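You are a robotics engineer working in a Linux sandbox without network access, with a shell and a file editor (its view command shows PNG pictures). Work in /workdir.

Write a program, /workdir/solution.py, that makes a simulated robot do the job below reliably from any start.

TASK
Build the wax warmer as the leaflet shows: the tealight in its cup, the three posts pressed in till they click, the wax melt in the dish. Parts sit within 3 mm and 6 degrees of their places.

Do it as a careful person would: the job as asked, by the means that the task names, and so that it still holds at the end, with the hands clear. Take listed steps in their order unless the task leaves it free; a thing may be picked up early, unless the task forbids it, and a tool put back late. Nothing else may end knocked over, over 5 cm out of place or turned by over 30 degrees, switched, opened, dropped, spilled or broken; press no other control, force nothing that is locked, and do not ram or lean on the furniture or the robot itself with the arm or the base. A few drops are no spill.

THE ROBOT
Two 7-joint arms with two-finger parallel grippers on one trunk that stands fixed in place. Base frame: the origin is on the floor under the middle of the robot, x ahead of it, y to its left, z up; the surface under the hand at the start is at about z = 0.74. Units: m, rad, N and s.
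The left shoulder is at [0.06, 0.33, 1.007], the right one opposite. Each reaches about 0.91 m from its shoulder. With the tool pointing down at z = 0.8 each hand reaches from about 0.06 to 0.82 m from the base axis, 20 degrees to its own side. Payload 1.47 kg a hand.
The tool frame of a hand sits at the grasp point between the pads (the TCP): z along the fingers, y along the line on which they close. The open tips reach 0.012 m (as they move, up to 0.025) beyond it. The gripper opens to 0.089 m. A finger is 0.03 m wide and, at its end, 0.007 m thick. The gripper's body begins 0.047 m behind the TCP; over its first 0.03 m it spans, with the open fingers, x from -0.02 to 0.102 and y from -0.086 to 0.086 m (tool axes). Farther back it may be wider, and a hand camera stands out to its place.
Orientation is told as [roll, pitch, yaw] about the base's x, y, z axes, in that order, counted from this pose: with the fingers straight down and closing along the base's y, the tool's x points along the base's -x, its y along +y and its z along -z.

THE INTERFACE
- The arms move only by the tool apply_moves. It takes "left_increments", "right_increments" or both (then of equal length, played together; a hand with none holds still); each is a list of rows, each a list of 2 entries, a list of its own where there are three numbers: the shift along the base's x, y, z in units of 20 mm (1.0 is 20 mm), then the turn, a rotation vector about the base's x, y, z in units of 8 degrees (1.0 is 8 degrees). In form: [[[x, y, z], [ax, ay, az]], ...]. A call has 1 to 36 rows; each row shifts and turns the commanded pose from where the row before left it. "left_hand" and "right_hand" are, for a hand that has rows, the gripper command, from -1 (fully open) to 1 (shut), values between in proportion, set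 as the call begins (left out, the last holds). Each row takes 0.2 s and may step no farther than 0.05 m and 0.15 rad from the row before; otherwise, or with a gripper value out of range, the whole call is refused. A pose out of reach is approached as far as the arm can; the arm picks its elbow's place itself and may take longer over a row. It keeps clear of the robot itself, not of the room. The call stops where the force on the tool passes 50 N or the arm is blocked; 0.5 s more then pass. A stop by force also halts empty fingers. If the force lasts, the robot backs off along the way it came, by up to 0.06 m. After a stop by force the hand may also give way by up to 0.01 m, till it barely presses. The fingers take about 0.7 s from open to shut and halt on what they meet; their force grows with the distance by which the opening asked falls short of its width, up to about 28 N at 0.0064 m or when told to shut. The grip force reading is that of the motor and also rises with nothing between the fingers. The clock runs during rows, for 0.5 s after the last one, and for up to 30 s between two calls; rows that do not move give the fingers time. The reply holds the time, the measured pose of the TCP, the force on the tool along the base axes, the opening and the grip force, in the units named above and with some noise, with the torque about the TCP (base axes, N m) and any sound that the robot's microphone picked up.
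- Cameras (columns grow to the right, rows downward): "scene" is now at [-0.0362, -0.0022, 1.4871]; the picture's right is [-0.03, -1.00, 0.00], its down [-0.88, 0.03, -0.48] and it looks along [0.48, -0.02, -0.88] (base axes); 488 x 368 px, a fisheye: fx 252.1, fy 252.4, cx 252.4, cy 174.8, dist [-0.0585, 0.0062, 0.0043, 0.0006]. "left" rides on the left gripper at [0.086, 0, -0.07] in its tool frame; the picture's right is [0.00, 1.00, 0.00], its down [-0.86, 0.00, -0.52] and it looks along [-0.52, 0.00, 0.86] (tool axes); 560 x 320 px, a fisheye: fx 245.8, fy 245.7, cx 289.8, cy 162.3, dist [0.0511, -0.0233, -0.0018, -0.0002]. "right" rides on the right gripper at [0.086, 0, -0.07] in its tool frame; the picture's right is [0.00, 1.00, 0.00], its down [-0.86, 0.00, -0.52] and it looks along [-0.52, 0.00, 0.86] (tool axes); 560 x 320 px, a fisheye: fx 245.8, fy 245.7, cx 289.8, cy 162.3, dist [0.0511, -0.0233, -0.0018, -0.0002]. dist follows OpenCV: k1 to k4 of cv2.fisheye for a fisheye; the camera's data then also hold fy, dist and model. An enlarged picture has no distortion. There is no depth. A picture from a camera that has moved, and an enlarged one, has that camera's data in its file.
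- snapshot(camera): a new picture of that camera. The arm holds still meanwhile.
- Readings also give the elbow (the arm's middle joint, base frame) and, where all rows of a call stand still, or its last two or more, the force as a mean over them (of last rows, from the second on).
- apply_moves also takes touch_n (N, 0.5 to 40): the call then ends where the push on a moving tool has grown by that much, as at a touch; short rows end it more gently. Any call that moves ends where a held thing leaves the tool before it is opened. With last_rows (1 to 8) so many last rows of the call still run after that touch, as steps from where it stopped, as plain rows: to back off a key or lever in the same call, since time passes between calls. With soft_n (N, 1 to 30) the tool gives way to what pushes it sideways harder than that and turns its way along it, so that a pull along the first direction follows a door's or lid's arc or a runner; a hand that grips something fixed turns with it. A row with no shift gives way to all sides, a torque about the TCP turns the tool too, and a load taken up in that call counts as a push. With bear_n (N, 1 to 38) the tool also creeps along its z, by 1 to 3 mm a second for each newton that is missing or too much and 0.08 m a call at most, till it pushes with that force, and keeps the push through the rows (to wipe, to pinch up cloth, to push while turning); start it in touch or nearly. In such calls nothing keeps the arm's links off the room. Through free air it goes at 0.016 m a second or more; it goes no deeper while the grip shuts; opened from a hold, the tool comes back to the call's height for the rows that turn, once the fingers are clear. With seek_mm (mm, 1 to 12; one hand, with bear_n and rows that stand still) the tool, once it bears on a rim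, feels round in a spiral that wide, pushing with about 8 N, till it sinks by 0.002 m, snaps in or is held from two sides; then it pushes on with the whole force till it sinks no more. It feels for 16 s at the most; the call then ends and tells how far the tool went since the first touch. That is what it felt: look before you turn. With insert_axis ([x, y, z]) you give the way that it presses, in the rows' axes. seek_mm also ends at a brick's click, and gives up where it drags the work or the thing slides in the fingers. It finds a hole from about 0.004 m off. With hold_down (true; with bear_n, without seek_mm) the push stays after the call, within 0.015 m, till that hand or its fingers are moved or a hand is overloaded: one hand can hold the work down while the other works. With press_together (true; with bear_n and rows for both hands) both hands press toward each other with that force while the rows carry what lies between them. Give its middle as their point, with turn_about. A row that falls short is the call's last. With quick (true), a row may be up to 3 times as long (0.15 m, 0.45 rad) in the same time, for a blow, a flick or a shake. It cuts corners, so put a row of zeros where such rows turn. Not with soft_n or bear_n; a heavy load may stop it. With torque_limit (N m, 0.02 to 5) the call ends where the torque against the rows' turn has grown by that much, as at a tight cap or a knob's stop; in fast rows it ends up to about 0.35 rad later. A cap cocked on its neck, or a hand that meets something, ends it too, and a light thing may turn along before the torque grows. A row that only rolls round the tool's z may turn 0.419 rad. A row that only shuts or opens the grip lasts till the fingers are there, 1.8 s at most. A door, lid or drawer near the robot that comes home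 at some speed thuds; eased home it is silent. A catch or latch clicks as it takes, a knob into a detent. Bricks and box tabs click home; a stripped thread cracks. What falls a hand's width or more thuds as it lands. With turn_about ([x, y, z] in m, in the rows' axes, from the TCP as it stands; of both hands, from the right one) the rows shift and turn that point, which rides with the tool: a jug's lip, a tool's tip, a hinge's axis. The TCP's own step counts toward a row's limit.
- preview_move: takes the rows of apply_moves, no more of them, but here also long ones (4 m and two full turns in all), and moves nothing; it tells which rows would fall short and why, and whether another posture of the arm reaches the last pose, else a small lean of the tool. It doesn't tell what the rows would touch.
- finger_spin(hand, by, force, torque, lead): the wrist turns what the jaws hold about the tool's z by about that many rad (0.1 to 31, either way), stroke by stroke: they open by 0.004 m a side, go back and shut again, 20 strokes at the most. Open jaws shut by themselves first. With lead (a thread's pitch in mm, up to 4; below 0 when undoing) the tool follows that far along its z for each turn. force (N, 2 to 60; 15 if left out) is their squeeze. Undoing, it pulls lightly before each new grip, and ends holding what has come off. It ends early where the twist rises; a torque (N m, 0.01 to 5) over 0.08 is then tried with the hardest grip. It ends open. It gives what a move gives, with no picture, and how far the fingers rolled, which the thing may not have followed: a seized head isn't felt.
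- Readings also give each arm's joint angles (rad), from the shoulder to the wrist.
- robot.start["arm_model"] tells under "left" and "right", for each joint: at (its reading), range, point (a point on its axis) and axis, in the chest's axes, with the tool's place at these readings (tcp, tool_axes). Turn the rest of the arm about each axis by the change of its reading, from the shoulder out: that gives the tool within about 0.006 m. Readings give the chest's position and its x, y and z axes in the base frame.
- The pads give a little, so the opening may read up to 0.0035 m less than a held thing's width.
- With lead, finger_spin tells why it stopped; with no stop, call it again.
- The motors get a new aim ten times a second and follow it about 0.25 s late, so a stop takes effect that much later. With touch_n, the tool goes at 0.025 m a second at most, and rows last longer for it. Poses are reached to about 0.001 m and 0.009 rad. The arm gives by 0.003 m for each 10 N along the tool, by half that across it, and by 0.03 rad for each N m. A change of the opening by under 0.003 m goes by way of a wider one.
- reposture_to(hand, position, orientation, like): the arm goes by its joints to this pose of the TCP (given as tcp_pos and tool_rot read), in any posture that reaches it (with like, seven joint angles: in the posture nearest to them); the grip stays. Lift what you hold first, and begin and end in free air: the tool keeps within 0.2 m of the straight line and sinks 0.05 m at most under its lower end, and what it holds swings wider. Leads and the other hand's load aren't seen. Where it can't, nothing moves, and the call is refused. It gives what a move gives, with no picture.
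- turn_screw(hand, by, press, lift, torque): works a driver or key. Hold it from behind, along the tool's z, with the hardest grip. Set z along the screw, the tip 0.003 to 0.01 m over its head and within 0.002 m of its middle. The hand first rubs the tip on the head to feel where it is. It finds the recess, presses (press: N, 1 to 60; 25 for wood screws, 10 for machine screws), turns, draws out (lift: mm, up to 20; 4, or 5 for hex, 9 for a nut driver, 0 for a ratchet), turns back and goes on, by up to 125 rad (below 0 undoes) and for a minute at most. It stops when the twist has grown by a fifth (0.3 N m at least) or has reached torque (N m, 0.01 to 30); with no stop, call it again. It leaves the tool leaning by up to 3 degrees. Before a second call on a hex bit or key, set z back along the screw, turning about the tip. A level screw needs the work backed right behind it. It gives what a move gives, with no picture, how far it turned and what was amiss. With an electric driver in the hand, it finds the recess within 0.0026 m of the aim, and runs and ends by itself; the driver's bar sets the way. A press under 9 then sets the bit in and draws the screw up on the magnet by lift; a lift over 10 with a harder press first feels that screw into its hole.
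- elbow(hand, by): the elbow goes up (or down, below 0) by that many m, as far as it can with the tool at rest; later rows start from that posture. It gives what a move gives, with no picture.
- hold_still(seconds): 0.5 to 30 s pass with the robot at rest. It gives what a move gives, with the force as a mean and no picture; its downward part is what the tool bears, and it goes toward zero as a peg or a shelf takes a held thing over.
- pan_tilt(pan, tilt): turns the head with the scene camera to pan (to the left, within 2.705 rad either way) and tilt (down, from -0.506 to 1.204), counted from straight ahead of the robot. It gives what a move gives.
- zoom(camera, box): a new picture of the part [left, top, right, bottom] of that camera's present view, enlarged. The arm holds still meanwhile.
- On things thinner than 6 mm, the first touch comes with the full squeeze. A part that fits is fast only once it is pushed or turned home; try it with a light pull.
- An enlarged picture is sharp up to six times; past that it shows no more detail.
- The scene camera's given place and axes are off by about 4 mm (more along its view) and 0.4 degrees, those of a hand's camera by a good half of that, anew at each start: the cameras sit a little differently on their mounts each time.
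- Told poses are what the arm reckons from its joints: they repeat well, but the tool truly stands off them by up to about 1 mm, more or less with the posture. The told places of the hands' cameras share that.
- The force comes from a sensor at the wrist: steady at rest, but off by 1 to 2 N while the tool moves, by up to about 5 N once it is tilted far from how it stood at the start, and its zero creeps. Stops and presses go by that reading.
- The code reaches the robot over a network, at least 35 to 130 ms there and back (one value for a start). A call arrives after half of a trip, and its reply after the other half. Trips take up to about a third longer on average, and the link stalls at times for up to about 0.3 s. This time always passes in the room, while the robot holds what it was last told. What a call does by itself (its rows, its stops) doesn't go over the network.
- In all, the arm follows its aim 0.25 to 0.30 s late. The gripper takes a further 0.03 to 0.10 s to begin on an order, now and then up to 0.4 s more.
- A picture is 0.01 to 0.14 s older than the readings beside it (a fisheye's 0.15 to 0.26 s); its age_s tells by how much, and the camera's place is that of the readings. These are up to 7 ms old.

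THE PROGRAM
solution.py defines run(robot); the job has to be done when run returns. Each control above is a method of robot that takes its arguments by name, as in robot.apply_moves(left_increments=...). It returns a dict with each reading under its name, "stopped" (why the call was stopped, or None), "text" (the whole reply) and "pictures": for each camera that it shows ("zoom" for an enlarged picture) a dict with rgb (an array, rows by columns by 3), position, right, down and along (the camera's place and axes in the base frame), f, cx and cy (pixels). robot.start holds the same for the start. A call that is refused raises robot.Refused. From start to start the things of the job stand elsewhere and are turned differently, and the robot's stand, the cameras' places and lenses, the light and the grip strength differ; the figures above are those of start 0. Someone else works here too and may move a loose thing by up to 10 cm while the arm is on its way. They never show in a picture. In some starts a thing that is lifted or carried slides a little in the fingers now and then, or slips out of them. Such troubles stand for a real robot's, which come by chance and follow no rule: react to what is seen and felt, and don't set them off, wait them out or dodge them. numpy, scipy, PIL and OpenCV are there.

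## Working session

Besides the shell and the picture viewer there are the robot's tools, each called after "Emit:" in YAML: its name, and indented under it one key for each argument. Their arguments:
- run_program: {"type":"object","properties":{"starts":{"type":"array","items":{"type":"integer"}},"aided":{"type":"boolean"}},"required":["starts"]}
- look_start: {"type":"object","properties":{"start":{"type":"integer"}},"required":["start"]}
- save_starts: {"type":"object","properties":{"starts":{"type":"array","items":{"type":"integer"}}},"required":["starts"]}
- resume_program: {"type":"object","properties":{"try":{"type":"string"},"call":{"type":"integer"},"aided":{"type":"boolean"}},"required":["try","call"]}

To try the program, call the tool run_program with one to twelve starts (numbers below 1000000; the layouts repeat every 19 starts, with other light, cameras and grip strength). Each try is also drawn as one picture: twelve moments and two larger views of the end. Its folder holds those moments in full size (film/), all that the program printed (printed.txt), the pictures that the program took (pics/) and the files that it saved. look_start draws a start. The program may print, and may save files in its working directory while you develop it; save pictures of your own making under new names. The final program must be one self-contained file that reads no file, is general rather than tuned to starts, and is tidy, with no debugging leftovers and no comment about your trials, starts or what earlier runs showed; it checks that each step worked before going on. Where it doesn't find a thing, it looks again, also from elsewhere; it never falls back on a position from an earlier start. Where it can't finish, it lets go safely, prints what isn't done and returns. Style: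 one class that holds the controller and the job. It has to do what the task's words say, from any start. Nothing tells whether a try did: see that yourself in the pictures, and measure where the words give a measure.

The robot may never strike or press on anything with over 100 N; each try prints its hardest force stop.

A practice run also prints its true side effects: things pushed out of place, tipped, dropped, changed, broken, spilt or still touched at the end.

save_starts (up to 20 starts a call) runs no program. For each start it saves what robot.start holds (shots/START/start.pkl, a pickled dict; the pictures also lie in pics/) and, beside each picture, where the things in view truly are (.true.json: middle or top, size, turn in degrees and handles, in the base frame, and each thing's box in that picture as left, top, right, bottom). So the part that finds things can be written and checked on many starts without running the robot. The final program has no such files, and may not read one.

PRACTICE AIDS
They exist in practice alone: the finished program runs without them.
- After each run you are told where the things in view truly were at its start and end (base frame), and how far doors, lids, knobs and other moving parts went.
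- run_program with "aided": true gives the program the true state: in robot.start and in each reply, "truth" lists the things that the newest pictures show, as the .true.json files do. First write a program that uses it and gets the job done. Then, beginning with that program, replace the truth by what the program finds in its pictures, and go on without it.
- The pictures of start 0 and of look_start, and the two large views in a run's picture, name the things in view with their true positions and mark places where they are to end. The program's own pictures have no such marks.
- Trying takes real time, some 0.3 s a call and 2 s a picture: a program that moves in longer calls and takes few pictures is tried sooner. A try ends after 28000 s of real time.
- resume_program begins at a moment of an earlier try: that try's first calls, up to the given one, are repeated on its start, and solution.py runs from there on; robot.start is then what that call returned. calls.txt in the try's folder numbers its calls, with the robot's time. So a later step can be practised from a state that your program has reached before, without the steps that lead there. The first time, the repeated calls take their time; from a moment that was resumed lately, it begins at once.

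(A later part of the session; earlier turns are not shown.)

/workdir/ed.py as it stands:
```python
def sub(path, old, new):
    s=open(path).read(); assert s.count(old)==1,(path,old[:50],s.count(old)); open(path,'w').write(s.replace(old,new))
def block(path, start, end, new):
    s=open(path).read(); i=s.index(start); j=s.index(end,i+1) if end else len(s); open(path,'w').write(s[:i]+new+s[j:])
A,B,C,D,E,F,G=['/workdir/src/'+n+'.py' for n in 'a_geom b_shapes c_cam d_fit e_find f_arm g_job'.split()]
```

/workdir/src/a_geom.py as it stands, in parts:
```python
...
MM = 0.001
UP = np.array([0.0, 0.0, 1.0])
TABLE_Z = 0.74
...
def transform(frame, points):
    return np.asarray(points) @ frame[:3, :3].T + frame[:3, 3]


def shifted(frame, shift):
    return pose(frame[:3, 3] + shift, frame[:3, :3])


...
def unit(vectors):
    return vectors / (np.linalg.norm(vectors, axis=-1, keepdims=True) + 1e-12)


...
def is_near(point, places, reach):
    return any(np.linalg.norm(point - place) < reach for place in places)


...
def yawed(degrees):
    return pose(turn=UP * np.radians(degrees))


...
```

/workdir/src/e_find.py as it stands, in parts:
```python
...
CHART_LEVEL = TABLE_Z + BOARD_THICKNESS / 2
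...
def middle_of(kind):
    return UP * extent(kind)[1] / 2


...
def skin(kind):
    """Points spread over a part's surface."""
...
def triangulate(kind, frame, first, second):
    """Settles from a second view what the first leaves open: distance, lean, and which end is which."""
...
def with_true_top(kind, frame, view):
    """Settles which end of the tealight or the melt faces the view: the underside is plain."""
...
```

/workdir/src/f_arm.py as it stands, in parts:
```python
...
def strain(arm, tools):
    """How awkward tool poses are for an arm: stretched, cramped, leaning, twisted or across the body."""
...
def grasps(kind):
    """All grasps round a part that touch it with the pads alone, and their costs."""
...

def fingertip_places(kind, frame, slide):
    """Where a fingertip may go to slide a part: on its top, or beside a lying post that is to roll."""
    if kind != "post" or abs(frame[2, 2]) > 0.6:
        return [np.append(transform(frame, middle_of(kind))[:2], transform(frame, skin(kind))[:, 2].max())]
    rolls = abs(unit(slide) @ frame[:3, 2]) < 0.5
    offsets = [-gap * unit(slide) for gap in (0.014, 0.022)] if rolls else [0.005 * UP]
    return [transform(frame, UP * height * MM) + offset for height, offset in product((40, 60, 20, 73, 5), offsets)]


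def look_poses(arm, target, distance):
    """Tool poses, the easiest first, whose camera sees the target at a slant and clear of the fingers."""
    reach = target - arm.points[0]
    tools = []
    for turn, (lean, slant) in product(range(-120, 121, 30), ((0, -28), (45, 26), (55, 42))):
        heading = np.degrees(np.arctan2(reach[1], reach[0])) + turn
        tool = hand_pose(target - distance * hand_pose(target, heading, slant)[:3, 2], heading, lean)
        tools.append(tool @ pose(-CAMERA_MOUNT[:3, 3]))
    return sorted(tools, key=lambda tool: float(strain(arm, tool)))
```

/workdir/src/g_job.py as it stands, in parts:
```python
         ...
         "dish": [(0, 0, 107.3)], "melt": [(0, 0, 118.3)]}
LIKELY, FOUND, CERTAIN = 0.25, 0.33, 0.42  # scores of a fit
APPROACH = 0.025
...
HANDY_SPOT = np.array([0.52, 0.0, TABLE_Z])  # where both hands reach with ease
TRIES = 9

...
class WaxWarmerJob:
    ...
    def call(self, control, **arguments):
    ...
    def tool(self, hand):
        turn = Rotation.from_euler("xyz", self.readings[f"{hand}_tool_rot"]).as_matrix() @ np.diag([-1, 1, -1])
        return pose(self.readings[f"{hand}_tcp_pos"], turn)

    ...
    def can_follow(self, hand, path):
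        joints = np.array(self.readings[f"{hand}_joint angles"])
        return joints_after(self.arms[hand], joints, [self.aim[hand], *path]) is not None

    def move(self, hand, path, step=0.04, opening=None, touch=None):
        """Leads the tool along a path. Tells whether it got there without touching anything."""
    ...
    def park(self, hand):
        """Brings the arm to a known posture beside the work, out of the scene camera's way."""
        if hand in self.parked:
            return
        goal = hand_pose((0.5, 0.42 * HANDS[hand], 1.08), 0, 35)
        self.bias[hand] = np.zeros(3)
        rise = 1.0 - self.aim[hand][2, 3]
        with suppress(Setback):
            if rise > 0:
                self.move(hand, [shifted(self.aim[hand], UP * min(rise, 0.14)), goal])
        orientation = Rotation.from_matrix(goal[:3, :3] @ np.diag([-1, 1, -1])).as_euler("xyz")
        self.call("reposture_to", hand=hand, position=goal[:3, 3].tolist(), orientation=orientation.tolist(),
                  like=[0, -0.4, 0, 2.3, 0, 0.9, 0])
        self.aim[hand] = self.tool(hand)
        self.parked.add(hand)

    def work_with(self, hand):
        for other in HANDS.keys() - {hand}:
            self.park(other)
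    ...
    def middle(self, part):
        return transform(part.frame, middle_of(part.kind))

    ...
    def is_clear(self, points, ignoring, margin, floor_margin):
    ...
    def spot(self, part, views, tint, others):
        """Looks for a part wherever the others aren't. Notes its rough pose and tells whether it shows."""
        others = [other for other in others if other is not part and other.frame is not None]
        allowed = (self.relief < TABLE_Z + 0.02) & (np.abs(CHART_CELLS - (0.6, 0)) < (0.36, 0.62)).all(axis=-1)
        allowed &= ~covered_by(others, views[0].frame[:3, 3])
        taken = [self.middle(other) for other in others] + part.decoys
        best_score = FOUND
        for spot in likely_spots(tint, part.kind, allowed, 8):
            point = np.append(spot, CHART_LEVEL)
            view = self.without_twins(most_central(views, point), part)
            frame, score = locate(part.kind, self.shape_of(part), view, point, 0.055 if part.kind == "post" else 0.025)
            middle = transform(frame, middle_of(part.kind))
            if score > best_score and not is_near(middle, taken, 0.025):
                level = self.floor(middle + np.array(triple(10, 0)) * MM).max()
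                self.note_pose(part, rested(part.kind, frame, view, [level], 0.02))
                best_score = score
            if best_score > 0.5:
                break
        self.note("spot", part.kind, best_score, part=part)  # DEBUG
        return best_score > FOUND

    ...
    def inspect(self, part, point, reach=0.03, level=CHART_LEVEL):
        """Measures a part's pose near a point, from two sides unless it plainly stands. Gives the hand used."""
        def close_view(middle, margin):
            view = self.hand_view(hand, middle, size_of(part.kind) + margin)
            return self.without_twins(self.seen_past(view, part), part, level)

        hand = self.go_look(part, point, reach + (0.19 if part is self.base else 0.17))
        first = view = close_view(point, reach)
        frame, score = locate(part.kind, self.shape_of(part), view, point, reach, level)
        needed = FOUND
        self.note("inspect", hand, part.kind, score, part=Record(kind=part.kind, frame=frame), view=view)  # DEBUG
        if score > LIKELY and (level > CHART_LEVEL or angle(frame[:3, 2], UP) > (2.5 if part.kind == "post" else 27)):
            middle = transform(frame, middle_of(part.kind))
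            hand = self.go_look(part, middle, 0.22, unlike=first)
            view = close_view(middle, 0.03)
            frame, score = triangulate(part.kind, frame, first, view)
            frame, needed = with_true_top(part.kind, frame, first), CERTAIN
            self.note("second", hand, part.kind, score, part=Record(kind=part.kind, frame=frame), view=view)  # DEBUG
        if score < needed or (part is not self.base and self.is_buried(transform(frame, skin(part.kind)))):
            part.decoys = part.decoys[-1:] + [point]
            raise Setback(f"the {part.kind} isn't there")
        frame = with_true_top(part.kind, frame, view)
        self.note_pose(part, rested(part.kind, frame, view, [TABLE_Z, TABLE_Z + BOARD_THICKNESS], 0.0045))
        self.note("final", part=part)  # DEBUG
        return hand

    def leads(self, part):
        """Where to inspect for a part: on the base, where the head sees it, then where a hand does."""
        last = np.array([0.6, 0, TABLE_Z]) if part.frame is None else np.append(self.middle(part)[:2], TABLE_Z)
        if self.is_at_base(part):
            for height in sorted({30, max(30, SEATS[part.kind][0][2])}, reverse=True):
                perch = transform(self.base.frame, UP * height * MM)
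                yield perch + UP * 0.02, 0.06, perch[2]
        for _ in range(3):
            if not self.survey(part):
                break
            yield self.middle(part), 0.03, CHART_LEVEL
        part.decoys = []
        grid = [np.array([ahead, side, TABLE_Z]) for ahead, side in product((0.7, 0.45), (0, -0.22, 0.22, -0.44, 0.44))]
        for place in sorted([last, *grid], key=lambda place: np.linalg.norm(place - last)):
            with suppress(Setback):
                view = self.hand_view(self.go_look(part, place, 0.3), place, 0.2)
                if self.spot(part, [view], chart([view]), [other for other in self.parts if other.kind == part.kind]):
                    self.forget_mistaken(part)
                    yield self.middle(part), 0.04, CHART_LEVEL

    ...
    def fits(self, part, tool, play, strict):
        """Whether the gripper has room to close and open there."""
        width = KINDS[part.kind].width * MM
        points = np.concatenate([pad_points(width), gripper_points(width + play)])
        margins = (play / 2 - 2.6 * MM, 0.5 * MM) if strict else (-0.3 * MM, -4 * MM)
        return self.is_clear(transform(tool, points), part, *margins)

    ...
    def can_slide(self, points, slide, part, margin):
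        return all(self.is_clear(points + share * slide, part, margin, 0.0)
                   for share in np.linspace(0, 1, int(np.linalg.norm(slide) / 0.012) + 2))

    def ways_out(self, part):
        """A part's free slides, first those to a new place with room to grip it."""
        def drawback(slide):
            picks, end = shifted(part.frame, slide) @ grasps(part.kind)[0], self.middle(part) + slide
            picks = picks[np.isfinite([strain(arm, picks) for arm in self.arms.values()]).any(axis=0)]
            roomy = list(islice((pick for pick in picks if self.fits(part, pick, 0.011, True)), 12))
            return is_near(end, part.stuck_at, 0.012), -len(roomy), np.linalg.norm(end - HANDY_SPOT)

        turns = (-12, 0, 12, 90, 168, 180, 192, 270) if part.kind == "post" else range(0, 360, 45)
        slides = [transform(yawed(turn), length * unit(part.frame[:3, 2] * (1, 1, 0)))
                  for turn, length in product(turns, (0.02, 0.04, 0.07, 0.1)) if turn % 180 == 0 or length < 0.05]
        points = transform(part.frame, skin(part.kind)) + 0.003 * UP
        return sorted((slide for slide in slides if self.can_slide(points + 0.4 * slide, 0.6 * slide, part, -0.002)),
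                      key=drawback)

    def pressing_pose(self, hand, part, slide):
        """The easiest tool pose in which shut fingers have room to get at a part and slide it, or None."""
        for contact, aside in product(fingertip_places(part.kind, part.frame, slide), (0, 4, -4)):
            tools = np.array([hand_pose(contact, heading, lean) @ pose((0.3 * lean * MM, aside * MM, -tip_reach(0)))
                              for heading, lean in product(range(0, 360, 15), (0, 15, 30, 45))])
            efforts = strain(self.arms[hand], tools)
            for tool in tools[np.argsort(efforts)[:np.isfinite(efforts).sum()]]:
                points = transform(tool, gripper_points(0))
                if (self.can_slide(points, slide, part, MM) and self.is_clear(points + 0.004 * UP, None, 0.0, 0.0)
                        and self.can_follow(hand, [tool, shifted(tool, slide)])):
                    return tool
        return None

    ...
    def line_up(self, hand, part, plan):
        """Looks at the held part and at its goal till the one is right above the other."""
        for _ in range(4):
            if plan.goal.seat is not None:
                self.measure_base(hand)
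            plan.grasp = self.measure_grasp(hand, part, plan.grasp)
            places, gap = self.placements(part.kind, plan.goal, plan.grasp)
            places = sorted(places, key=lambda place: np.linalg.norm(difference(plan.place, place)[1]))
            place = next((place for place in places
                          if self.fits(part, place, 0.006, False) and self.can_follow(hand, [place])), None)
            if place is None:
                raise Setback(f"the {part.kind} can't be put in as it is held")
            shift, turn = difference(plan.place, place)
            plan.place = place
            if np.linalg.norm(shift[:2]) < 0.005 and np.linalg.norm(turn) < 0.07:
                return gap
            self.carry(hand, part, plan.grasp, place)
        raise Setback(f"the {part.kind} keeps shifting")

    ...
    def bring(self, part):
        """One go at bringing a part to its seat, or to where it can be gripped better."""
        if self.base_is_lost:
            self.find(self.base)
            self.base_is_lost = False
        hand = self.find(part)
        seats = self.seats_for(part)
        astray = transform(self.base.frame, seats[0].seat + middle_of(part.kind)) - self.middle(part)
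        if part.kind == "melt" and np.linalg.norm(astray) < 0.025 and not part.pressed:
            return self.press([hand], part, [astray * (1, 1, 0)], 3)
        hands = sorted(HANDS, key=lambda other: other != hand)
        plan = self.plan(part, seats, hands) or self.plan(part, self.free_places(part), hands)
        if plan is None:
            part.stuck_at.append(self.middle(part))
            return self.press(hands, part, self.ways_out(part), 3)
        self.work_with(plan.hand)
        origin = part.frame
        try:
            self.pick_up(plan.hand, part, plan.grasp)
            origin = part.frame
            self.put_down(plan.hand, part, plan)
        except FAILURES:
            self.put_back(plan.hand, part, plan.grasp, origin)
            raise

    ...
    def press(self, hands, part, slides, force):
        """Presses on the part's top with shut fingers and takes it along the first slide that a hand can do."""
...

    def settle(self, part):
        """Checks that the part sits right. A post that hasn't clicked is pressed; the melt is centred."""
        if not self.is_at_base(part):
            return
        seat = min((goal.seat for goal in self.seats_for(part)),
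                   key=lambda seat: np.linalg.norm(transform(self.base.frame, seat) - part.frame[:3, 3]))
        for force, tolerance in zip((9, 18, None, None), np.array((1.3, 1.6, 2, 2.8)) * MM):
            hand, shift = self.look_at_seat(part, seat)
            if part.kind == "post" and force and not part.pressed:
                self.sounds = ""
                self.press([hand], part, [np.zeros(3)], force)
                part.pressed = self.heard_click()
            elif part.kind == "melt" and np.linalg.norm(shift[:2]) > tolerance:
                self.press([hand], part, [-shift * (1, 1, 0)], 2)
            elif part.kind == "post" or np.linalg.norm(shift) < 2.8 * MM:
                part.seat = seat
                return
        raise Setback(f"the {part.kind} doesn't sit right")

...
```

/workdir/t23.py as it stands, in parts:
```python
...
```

```bash
cd /workdir && python - <<'P'
from ed import *
block(F,'def fingertip_places(','def look_poses(','''def fingertip_places(kind, frame, slide):
    """Where a fingertip may go to slide a part: on its top or, for a lying post, rather behind it."""
    if kind != "post" or abs(frame[2, 2]) > 0.6:
        top = transform(frame, [*skin(kind), 2 * middle_of(kind)])[:, 2].max()
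        return [np.append(transform(frame, middle_of(kind))[:2], top)]
    axis = transform(frame, np.outer((40, 60, 20, 70, 8), UP) * MM)
    along = unit(slide) @ frame[:3, 2]
    backs = axis - 0.005 * unit(slide) if abs(along) < 0.5 else [transform(frame, 2 * middle_of(kind) * (along < 0))]
    return [back - gap * unit(slide) for back, gap in product(backs, (0.01, 0.018))] + list(axis + 0.005 * UP)


''')
block(G,'    def ways_out(self','    def pressing_pose(','''    def ways_out(self, part):
        """A part's slides that at most graze something, first those to a new place with room to grip it."""
        def is_free(slide):
            points = transform(part.frame, skin(part.kind)) + 0.003 * UP + 0.4 * slide
            return any(self.can_slide(points + aside * MM * np.cross(unit(slide), UP), 0.6 * slide, part, 0.0)
                       for aside in (0, 5, -5, 11, -11))

        def drawback(slide):
            picks, end = shifted(part.frame, slide) @ grasps(part.kind)[0], self.middle(part) + slide
            picks = picks[np.isfinite([strain(arm, picks) for arm in self.arms.values()]).any(axis=0)]
            roomy = list(islice((pick for pick in picks if self.fits(part, pick, 0.011, True)), 12))
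            return is_near(end, part.stuck_at, 0.012), -len(roomy), np.linalg.norm(end - HANDY_SPOT)

        turns = (-12, 0, 12, 90, 168, 180, 192, 270) if part.kind == "post" else range(0, 360, 45)
        slides = [transform(yawed(turn), length * unit(part.frame[:3, 2] * (1, 1, 0)))
                  for turn, length in product(turns, (0.02, 0.04, 0.07, 0.1)) if turn % 180 == 0 or length < 0.05]
        return sorted(filter(is_free, slides), key=drawback)

''')
sub(G,'''self.can_slide(points, slide, part, MM) and self.is_clear(points + 0.004 * UP, None, 0.0, 0.0)
''','''self.can_slide(points, slide, part, 2.5 * MM) and self.is_clear(points + 0.004 * UP, None, 0, 0)
''')
sub(G,'''            part.stuck_at.append(self.middle(part))
            return self.press(hands, part, self.ways_out(part), 3)
''','''            return self.work_loose(hands, part)
''')
sub(G,'''    def settle(self, part):''','''    def work_loose(self, hands, part):
        """Slides a part that can't be gripped where it lies. No later slide aims at the same places."""
        part.stuck_at.append(self.middle(part))
        self.press(hands, part, self.ways_out(part), 3)
        part.stuck_at.append(self.middle(part))

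    def settle(self, part):''')
sub(G,'''            view = close_view(middle, 0.03)
            frame, score = triangulate(part.kind, frame, first, view)
            frame, needed = with_true_top(part.kind, frame, first), CERTAIN
''','''            view, needed = close_view(middle, 0.03), LIKELY if score > PLAIN else CERTAIN
            frame, score = triangulate(part.kind, frame, first, view)
            frame = with_true_top(part.kind, frame, first)
''')
sub(G,'LIKELY, FOUND, CERTAIN = 0.25, 0.33, 0.42  #','LIKELY, FOUND, CERTAIN, PLAIN = 0.25, 0.33, 0.42, 0.5  #')
sub(G,'if best_score > 0.5:','if best_score > PLAIN:')
sub(G,'''        self.call("reposture_to", hand=hand, position=goal[:3, 3].tolist(), orientation=orientation.tolist(),
                  like=[0, -0.4, 0, 2.3, 0, 0.9, 0])
        self.aim[hand] = self.tool(hand)
''','''        try:
            self.call("reposture_to", hand=hand, position=goal[:3, 3].tolist(), orientation=orientation.tolist(),
                      like=[0, -0.4, 0, 2.3, 0, 0.9, 0])
        except Setback:
            self.move(hand, [goal])
        self.aim[hand] = self.tool(hand)
''')
sub(G,'''        """Where to inspect for a part: on the base, where the head sees it, then where a hand does."""
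        last = np.array([0.6, 0, TABLE_Z]) if part.frame is None else np.append(self.middle(part)[:2], TABLE_Z)
''','''        """Where to inspect for a part: where it was slid, on the base, where the head sees it, where a hand does."""
        last = np.array([0.6, 0, TABLE_Z]) if part.frame is None else np.append(self.middle(part)[:2], TABLE_Z)
        if is_near(last, part.stuck_at[-1:], 0.025):
            start, end = part.stuck_at[-2:][0], part.stuck_at[-1]
            yield (start + end) / 2, 0.02 + np.linalg.norm(end - start) / 2, CHART_LEVEL
''')
sub(G,'TRIES = 9','TRIES = 12')
sub(G,'''            place = next((place for place in places
                          if self.fits(part, place, 0.006, False) and self.can_follow(hand, [place])), None)''','''            place = next((place for place in places if self.fits(part, shifted(place, 2 * MM * UP), 0.006, False)
                          and self.can_follow(hand, [place])), None)''')
P
python t23.py | grep -v '^[0-9]'
(python t20.py 1 0 1 2 3 4 5 6 7 8 > o1 2>&1 &) ; timeout 520 python t20.py 1 9 10 11 12 13 14 15 16 17 18 > o2 2>&1; sleep 5; cat o1 o2 | grep -v -E '^(plan|press|spot)' | cut -c1-250
```

```text
   [-0.07   0.002  0.   ] left tip in post [  5.   0. -18.] lean 30 x.axis -0.87 base gap 28.2
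   [-0.04   0.001  0.   ] left tip in post [  5.   0. -18.] lean 30 x.axis -0.87 base gap 28.2
   [-0.039 -0.007  0.   ] left tip in post [  5.   2. -18.] lean 30 x.axis -0.87 base gap 30.0
   [-0.033  0.022  0.   ] left tip in post [ 5. -4. 36.] lean 15 x.axis -0.93 base gap 3.8
   [-0.028  0.029  0.   ] left tip in post [  6.  -0. -18.] lean 30 x.axis -0.87 base gap 3.5
   [-0.017  0.011  0.   ] left tip in post [ 10.  -3. -28.] lean 45 x.axis -0.69 base gap 5.3
   [-0.038  0.013  0.   ] left tip in post [ 9. -6. 53.] lean 30 x.axis -0.86 base gap 22.1
   [-0.034 -0.021  0.   ] left tip in post [12. 13. 28.] lean 30 x.axis 0.84 base gap 37.6
   [-0.014  0.014  0.   ] left tip in post [-2. 10. 47.] lean 30 x.axis 0.76 base gap 20.7
   [-0.017 -0.011  0.   ] left tip in post [12. 13. 28.] lean 30 x.axis 0.84 base gap 37.6
0 S r r r r S S S r S 4s
1 S dS S S r r r S dr S 9s
2 S dS S S S dS S S S dS 22s
3 S r S S r S dr r S dS 9s
4 r dr S r S S dS r dS ddddS 21s
5 S S S r S r S S S r 5s
6 S S S S S S r S S r 4s
7 S S r S S S dS S S S 8s
8 S S S S S S S S S r 5s
stuck 0 of 90
9 r S S dS r S S S dS S 19s
10 r dr ddddS S dS S dr r dS dS 20s
11 S S r r S S r dr S r 7s
12 X[ 0.722 -0.05 ][0.08 1.  ] S S r S S dS S S X[0.706 0.065][-0.51 -0.86] 20s
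13 S dr S S r S S r dr dr 6s
14 S r S S S S S S S S 6s
15 S dddX[0.673 0.018][ 0.17 -0.99] r S S S S r r S 84s
16 dr S S dS r S r S S S 18s
17 dr S dS S r S r dS S S 16s
18 dr X[0.766 0.241][-0.32  0.95] dS r dS r r dr S S 35s
stuck 4 of 100
```

```bash
cd /workdir && ls && wc -l src/*.py && cat make.sh && cat brief.sh
```

```text
F.pkl
brief.sh
bundle.py
debug_tail.py
dev.py
ed.py
fing.py
h_drop.py
h_drop2.py
h_drop3.py
h_flip.py
h_resume.py
h_stuck.py
h_trace.py
lib0.py
m2.py
m3.py
m4.py
m5.py
m6.py
m7.py
make.sh
measure.py
mont.py
o1
o2
old
pics
runs
shots
side.py
solution.py
src
start0
stats.py
t1.py
t10.py
t11.py
t12.py
t13.py
t14.py
t15.py
t16.py
t17.py
t18.py
t19.py
t2.py
t20.py
t21.py
t22.py
t23.py
t3.py
t4.py
t5.py
t6.py
t7.py
t8.py
t9.py
tab.py
   81 src/a_geom.py
  128 src/b_shapes.py
   55 src/c_cam.py
   82 src/d_fit.py
  286 src/e_find.py
  191 src/f_arm.py
  755 src/g_job.py
 1578 total
#!/bin/bash
cd /workdir
if [ "$1" = final ]; then cat src/*.py | grep -v '# DEBUG$' > solution.py; else cat src/*.py debug_tail.py $1 > solution.py; fi
python -c "import ast;ast.parse(open('solution.py').read())"; wc -l solution.py
#!/bin/bash
for d in "$@"; do echo "== $d $(tail -1 $d/log.txt | cut -d' ' -f1,2)"; python - $d <<'P'
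import sys,re
for l in open(sys.argv[1]+'/log.txt'):
    w=l.split()
    if len(w)<3 or not re.match(r'c\d+',w[1]): print(l.rstrip()[:170]); continue
    m=re.search(r'err \[(.*?)\] tilt (\S+) (\S+)',l); bad=False
    if m and w[2] not in('spot','side'): e=[abs(float(x)) for x in m[1].split()]; bad=max(e)>2.6 or abs(float(m[2])-float(m[3]))>3
    if m and w[2]=='spot': bad=max(abs(float(x)) for x in m[1].split())>15
    if w[2]=='spot' and float(w[4])<0.45: bad=True
    y=re.search(r'yaw (\S+)',l)
    if y and w[2] not in('spot','side') and abs(float(y[1]))>6: bad=True
    if w[2]=='down': bad=abs(float(w[7]))>2
    if w[2]=='plan': bad=w[4]=='False' or float(w[6])>5
    if w[2]=='heard': bad='snap' not in l
    if w[2] in('base','check','seated') and float(w[3])<0.42: bad=True
    if w[2]=='calibrate': bad=float(w[4])<0.8
    if w[2]=='held':
        s=re.search(r'\[(.*?)\]',l); bad|=max(abs(float(x)) for x in s[1].split())>2.5
    if bad or w[2] not in('spot','down','plan','heard','base','check','seated','calibrate','inspect','held','grip','side','sidebase'): print(re.sub(' +',' ',l.strip())[:170])
P
done
```

```bash
cd /workdir && cat src/a_geom.py src/b_shapes.py src/c_cam.py src/d_fit.py
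```

```text
"""Builds the wax warmer: cup, tealight, three posts, ring, dish and wax melt, in that order.

Poses are 4 x 4 matrices in the base frame. A part's origin is the middle of its underside and
its z is its axis. Lengths are in m, except in the shape tables, which are in mm.
"""
from contextlib import suppress
from functools import cache
from itertools import islice, product
from types import SimpleNamespace as Record

import cv2
import numpy as np
from scipy import ndimage
from scipy.spatial.transform import Rotation

MM = 0.001
UP = np.array([0.0, 0.0, 1.0])
TABLE_Z = 0.74
BOARD_THICKNESS = 0.009
SLIDE = 0.25  # the share of its height by which a held part may sink in the fingers


# ---------------------------------------------------------------------------- poses

def pose(position=(0, 0, 0), turn=(0, 0, 0)):
    """A pose from a position and either a rotation vector or a rotation matrix."""
    result = np.eye(4)
    result[:3, :3] = turn if np.ndim(turn) == 2 else Rotation.from_rotvec(turn).as_matrix()
    result[:3, 3] = position
    return result


def inverse(frame):
    return pose(-frame[:3, :3].T @ frame[:3, 3], frame[:3, :3].T)


def transform(frame, points):
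    return np.asarray(points) @ frame[:3, :3].T + frame[:3, 3]


def shifted(frame, shift):
    return pose(frame[:3, 3] + shift, frame[:3, :3])


def difference(start, end):
    """The shift and the rotation vector, in base axes, that lead from one pose to another."""
    turn = Rotation.from_matrix(end[:3, :3] @ start[:3, :3].T).as_rotvec()
    return end[:3, 3] - start[:3, 3], turn


def between(start, end, share):
    shift, turn = difference(start, end)
    return pose(start[:3, 3] + share * shift, pose(turn=share * turn)[:3, :3] @ start[:3, :3])


def unit(vectors):
    return vectors / (np.linalg.norm(vectors, axis=-1, keepdims=True) + 1e-12)


def angle(first, second):
    return np.degrees(np.arccos(np.clip(np.dot(first, second), -1, 1)))


def is_near(point, places, reach):
    return any(np.linalg.norm(point - place) < reach for place in places)


def pointed(frame, axis):
    """The pose turned the shortest way so that its z lies along the axis."""
    turn = unit(np.cross(frame[:3, 2], axis) + 1e-9 * frame[:3, 0]) * np.radians(angle(frame[:3, 2], axis))
    return pose(frame[:3, 3], pose(turn=turn)[:3, :3] @ frame[:3, :3])


def yawed(degrees):
    return pose(turn=UP * np.radians(degrees))


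def hand_pose(position, heading, lean):
    """A tool pose with the camera toward the heading and the fingers leaning that way (degrees)."""
    tipped = pose(turn=(0, -np.radians(lean), 0)) @ pose(turn=(np.pi, 0, 0))
    return pose(position) @ yawed(heading) @ tipped


# ---------------------------------------------------------------------------- shapes

GRID_MM = 0.25
GRID_MARGIN_MM = 30


def lathe(profile, edges, places=((0, 0, 0),), ripple=0.0):
    """Solids of revolution: an (r, z) outline, its corners that show as edges, where copies stand."""
    profile = np.array(profile, float)
    rows, columns = ((profile.max(axis=0)[::-1] + 2 * GRID_MARGIN_MM) / GRID_MM).astype(int)
    free = np.ones((rows, columns), np.uint8)
    cv2.fillPoly(free, [np.round((profile + (0, GRID_MARGIN_MM)) / GRID_MM).astype(np.int32)], 0)
    grid = (ndimage.distance_transform_edt(free) - ndimage.distance_transform_edt(1 - free)) * GRID_MM * MM
    return [Record(profile=profile * MM, edges=edges, grid=grid, ripple=ripple * MM, at=np.array(at) * MM)
            for at in places]


def placed(shape, offset):
    return [Record(**{**vars(solid), "at": solid.at + offset}) for solid in shape]


def triple(radius, height):
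    return [(radius * np.cos(turn), radius * np.sin(turn), height) for turn in np.radians([0, 120, 240])]


SHAPES = {
    "base": (lathe([(0, 0), (61, 0), (63, 3.7), (63, 24.6), (61.5, 26), (0, 26)], [3])
             + lathe([(23.9, 0), (26.6, 0), (26.7, 4.6), (25.3, 5), (23.7, 3.6)], [0, 1, 2, 4], [(0, 0, 26)])
             + lathe([(5.35, 0), (8.55, 0), (8.65, 13.6), (7, 14.2), (5.3, 12.2)], [0, 1, 2, 4], triple(44, 26))),
    "cup": lathe([(0, 0), (21.8, 0), (23, 1.2), (23, 14.4), (22.4, 15), (21.1, 15), (19.65, 13.5), (19.65, 3), (0, 3)],
                 [2, 3, 5, 6]),
    "tealight": lathe([(0, 0.3), (19, 0.6), (19, 18), (0.9, 18.5), (0.9, 25), (0, 25)], [1, 2]),
    "post": lathe([(0, 0), (4, 0), (5, 1), (5, 78), (3, 78), (3, 85.5), (1.2, 91), (0, 91)], [2, 3, 4, 6]),
    "ring": (lathe([(22.2, 0), (27.4, 0), (27.4, 9.4), (23.2, 10), (22.1, 8.8)], [0, 1, 2, 4])
             + lathe([(4.5, 0), (7.7, 0.4), (7.7, 9.4), (4.3, 10), (3.55, 9.2), (3.55, 1)], [1, 2, 4], triple(44, 0))
             + lathe([(0, 0), (4.5, 0), (4.5, 7), (0, 7)], [], triple(32, 0))),
    "dish": lathe([(0, 0), (19, 0), (21.2, 2), (21.2, 7), (26.5, 7), (29, 11), (29, 23.2), (28.4, 24), (26, 24),
                   (21, 11), (0, 11)], [1, 4, 5, 7, 8, 9]),
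    "melt": lathe([(0, 0), (15.5, 0), (16.3, 1), (16.3, 13), (10, 16.5), (0, 18.5)], [2, 3], ripple=0.7),
    "holder": lathe([(6, 0), (12, 0), (12, 19.2), (11.2, 20), (7.1, 20), (6, 19)], [2, 4]),
}

# colour: middle and tolerance of log(red / green), log(green / blue) and log(brightness).
# width: across the grip. tips: heights for the fingertips on the part, the best first.
# guard: how high the fingertips must stay on the seated part. step: the turn that leaves it alike.
KINDS = {
    "base": Record(colour=((0.04, 0.08, 5.3), (0.10, 0.12, 0.7))),
    "cup": Record(colour=((0.72, 0.95, 4.2), (0.25, 0.55, 0.9)), width=46, tips=(4, 7, 10.5), guard=6, step=15),
    "tealight": Record(colour=((0.03, 0.08, 5.4), (0.10, 0.12, 0.6)), width=38, tips=(8, 11.5), guard=12.5, step=15),
    "post": Record(colour=((0.42, 1.20, 4.3), (0.20, 0.60, 1.0)), width=10, tips=(36, 50), guard=16, step=15),
    "ring": Record(colour=((0.08, 0.10, 3.8), (0.18, 0.24, 0.85)), width=55, tips=(2, 4), guard=-50, step=120),
    "dish": Record(colour=((-0.52, 0.02, 4.5), (0.38, 0.15, 1.0)), width=58, tips=(12, 16), guard=11, step=15),
    "melt": Record(colour=((0.60, -0.20, 4.8), (0.32, 0.20, 1.0)), width=33.5, tips=(6.5, 4.5), guard=14, step=15),
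}


def distance_to(shape, points):
    """The distance from points in a part's frame to its surface, below zero inside it."""
    result = np.full(points.shape[:-1], np.inf)
    for solid in shape:
        radius = np.hypot(points[..., 0] - solid.at[0], points[..., 1] - solid.at[1])
        height = points[..., 2] - solid.at[2] + GRID_MARGIN_MM * MM
        row = np.clip(height / (GRID_MM * MM) + 0.5, 0, solid.grid.shape[0] - 1).astype(int)
        column = np.clip(radius / (GRID_MM * MM) + 0.5, 0, solid.grid.shape[1] - 1).astype(int)
        result = np.minimum(result, solid.grid[row, column])
    return result


def circle_edge(solid, corner):
    radius, height = solid.profile[corner]
    turns = np.linspace(0, 2 * np.pi, int(16 * np.sqrt(radius / MM)), endpoint=False)

    def at(turn):
        reach = radius + solid.ripple * np.abs(np.cos(4 * turn))
        return np.stack([reach * np.cos(turn), reach * np.sin(turn), np.full_like(turn, height)], axis=1)

    return at(turns) + solid.at, unit(at(turns + 0.01) - at(turns - 0.01))


def side_edges(solid, eye):
    """The straight lines along which the outer walls turn away from the eye."""
    eye = eye - solid.at
    for low, high in zip(solid.profile, solid.profile[1:]):
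        widening, rise = high - low
        if rise < 3.5 * MM:
            continue
        cosine = (low[0] + widening / rise * (eye[2] - low[1])) / (np.hypot(eye[0], eye[1]) + 1e-9)
        for side in (-1, 1) if abs(cosine) < 1 else ():
            turn = np.arctan2(eye[1], eye[0]) + side * np.arccos(cosine)
            rim = low + np.linspace(0.1, 0.9, int(2 + rise / (3 * MM)))[:, None] * (high - low)
            rim[:, 0] += solid.ripple * 2 / 3
            points = np.stack([rim[:, 0] * np.cos(turn), rim[:, 0] * np.sin(turn), rim[:, 1]], axis=1)
            yield points + solid.at, np.tile(unit(points[-1] - points[0]), (len(points), 1))


def outline(shape, eye):
    """Points and tangents of the edges that show from the eye, all in the part's frame."""
    if isinstance(shape, tuple):
        return shape
    pieces = [circle_edge(solid, corner) for solid in shape for corner in solid.edges]
    pieces += [edge for solid in shape if solid.edges for edge in side_edges(solid, eye)]
    points, tangents = (np.concatenate(column) for column in zip(*pieces))
    shows = ~behind_shape(shape, points, eye)
    return points[shows], tangents[shows]


def behind_shape(shape, points, eye):
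    hidden = np.zeros(len(points), bool)
    rays = unit(eye - points)
    for solid in shape:
        radius, height = solid.profile.max(axis=0)
        enter, leave = span_in_box(solid.at - (radius, radius, 0), solid.at + (radius, radius, height), points, rays)
        meets = (leave > enter + 0.5 * MM) & ~hidden
        if not meets.any():
            continue
        steps = enter[meets, None] + (leave - enter)[meets, None] * np.linspace(0.02, 0.98, 24)
        along = points[meets, None] + steps[..., None] * rays[meets, None]
        hidden[meets] = distance_to([solid], along).min(axis=1) < -0.4 * MM
    return hidden


def span_in_box(low, high, points, rays):
    """How far along each ray it enters and leaves a box; it misses where it leaves first."""
    rays = np.where(np.abs(rays) < 1e-9, 1e-9, rays)
    first, second = (low - points) / rays, (high - points) / rays
    return np.maximum(np.minimum(first, second).max(axis=1), 0), np.maximum(first, second).min(axis=1)


# ---------------------------------------------------------------------------- pictures

WOOD_HUE = (0.173, 0.303)


def tints(rgb):
    logs = np.log(rgb + 12)
    return np.stack([logs[..., 0] - logs[..., 1], logs[..., 1] - logs[..., 2], logs.mean(axis=-1)], axis=-1)


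def make_camera(picture):
    """A camera's true pose in its told frame, and the gains that take its colour cast off the wooden table."""
    casts = tints(cv2.blur(np.asarray(picture["rgb"], np.float32), (5, 5)))[..., :2] - WOOD_HUE
    wooden = np.all(np.abs(casts) < 0.11, axis=-1)
    red, yellow = np.median(casts[wooden], axis=0) if wooden.mean() > 0.1 else (0, 0)
    return Record(correction=np.eye(4), gains=np.exp(np.float32([-red, 0, yellow])))


def make_view(picture, camera):
    axes = np.stack([picture["right"], picture["down"], picture["along"]], axis=1)
    told = pose(picture["position"], Rotation.from_matrix(axes).as_matrix())
    return Record(
        rgb=cv2.GaussianBlur(np.asarray(picture["rgb"], np.float32) * camera.gains, (0, 0), 0.7),
        frame=told @ camera.correction,
        focal=np.array([picture["f"], picture.get("fy", picture["f"])]),
        centre=np.array([picture["cx"], picture["cy"]]),
        dist=np.array(picture["dist"]) if picture.get("model") == "fisheye" else None,
        screens=[])


def project(view, points):
    local = transform(inverse(view.frame), points)
    if view.dist is None:
        return local[..., :2] / np.maximum(local[..., 2:], MM) * view.focal + view.centre
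    radius = np.linalg.norm(local[..., :2], axis=-1, keepdims=True) + 1e-12
    off_axis = np.arctan2(radius, local[..., 2:])
    bent = off_axis * np.polyval([*view.dist[::-1], 1], np.minimum(off_axis, 1.4) ** 2)
    return local[..., :2] / radius * bent * view.focal + view.centre


def pixel_size(view, point):
    return abs(transform(inverse(view.frame), point)[2]) / view.focal[0]


def sample(image, pixels):
    """The image's values at an array of pixels."""
    flat = np.asarray(pixels, np.float32).reshape(len(pixels), -1, 2)
    values = cv2.remap(image, flat, None, cv2.INTER_LINEAR, borderMode=cv2.BORDER_REPLICATE)
    return values.reshape(pixels.shape[:-1] + image.shape[2:])


def in_picture(view, pixels, margin=3):
    return np.all((pixels > margin) & (pixels < np.array(view.rgb.shape[1::-1]) - margin), axis=-1)


# ---------------------------------------------------------------------------- fitting shapes to pictures

def edge_strength(change, colour):
    """From 0 to 1: how much a change per pixel looks like an edge; hue counts more than shade."""
    shade = np.sum(change * unit(colour + 8), axis=-1) ** 2
    hue = np.sum(change ** 2, axis=-1) - shade
    contrast = np.sqrt(shade + 9 * np.maximum(hue, 0)) / (np.linalg.norm(colour, axis=-1) + 40)
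    return contrast ** 1.5 / (contrast ** 1.5 + 0.05 ** 1.5)


def screened(view, points):
    """Which points are hidden from the view by other things."""
    hidden = np.zeros(len(points), bool)
    for screen in view.screens:
        hidden |= screen(points, view.frame[:3, 3])
    return hidden


def seen_edges(shape, frame, view):
    """The part's edge points that the view shows: base-frame points, pixels and pixel normals."""
    eye = view.frame[:3, 3]
    points, tangents = outline(shape, transform(inverse(frame), eye))
    points, tangents = transform(frame, points), tangents @ frame[:3, :3].T
    pixels = project(view, points)
    shows = in_picture(view, pixels) & ~screened(view, points)
    along = unit(project(view, points + 1e-4 * tangents) - pixels)
    return points[shows], pixels[shows], along[shows][:, ::-1] * (1, -1)


def edge_peaks(view, pixels, normals, reach):
    """Offsets and strengths of the picture's edges along each normal, within reach pixels."""
    steps = np.arange(-reach - 2, reach + 3)
    sideways = (normals[:, ::-1] * (1, -1))[:, None, None] * np.array([-3, -1.5, 0, 1.5, 3])[:, None]
    line = pixels[:, None] + steps[:, None] * normals[:, None]
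    colours = sample(view.rgb, line[:, :, None] + sideways).mean(axis=2)
    change = (colours[:, 2:] - colours[:, :-2]) / 2
    strength = edge_strength(change, ndimage.uniform_filter1d(colours, 9, axis=1)[:, 1:-1])
    before, middle, after = strength[:, :-2], strength[:, 1:-1], strength[:, 2:]
    peak = (middle >= before) & (middle > after)
    fraction = np.clip((after - before) / (2 * (2 * middle - before - after) + 1e-9), -0.5, 0.5)
    return steps[2:-2] + fraction, middle * peak


def freedom(shift, turn, axes=np.eye(3)):
    """Columns of shift and turn (mm and degrees, along the axes) by which a guess may be off."""
    sizes = np.concatenate([np.broadcast_to(shift, 3) * MM, np.radians(np.broadcast_to(turn, 3))])
    return np.kron(np.eye(2), axes) * sizes


def twisted(frame, twist, pivot):
    return pose(pivot + twist[:3], twist[3:]) @ pose(-pivot) @ frame


def refine(shape, start, view, leeway, prior=None, pivot=None, widths=(6, 3, 1.5, 1)):
    """Fits a pose to the edges of a view. Gives the pose and the share of its edges found."""
    prior = start if prior is None else prior
    anchor = np.zeros(3) if pivot is None else transform(inverse(prior), pivot)
    stiffness = np.linalg.inv(leeway @ leeway.T)
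    frame, score = start, 0.0
    for width in widths:
        points, pixels, normals = seen_edges(shape, frame, view)
        if len(points) < 15:
            return frame, 0.0
        offsets, strengths = edge_peaks(view, pixels, normals, int(2.5 * width) + 2)
        slope = np.stack([np.sum((project(view, points + 1e-5 * axis) - pixels) * normals, axis=1) / 1e-5
                          for axis in np.eye(3)], axis=1)
        middle = transform(frame, anchor)
        jacobian = np.hstack([slope, np.cross(points - middle, slope)])
        moved = np.concatenate([middle - transform(prior, anchor), difference(prior, frame)[1]])
        twist = np.zeros(6)
        for spread in width * np.geomspace(1, 0.6, 6):
            match = strengths ** 2 * np.exp(-0.5 * ((offsets - (jacobian @ twist)[:, None]) / spread) ** 2)
            total = match.sum(axis=1) + 1e-9
            weighted = jacobian.T * (total / (total + 0.1) / (3 * spread ** 2 + 1))
            twist = np.linalg.solve(weighted @ jacobian + stiffness,
                                    weighted @ ((match * offsets).sum(axis=1) / total) - stiffness @ moved)
        frame = twisted(frame, twist, middle)
        misses = (offsets - (jacobian @ twist)[:, None]) / max(0.8, 0.25 * MM / pixel_size(view, points[0]))
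        score = float(np.mean(np.max(strengths * np.exp(-0.5 * misses ** 2), axis=1)))
    return frame, score
```

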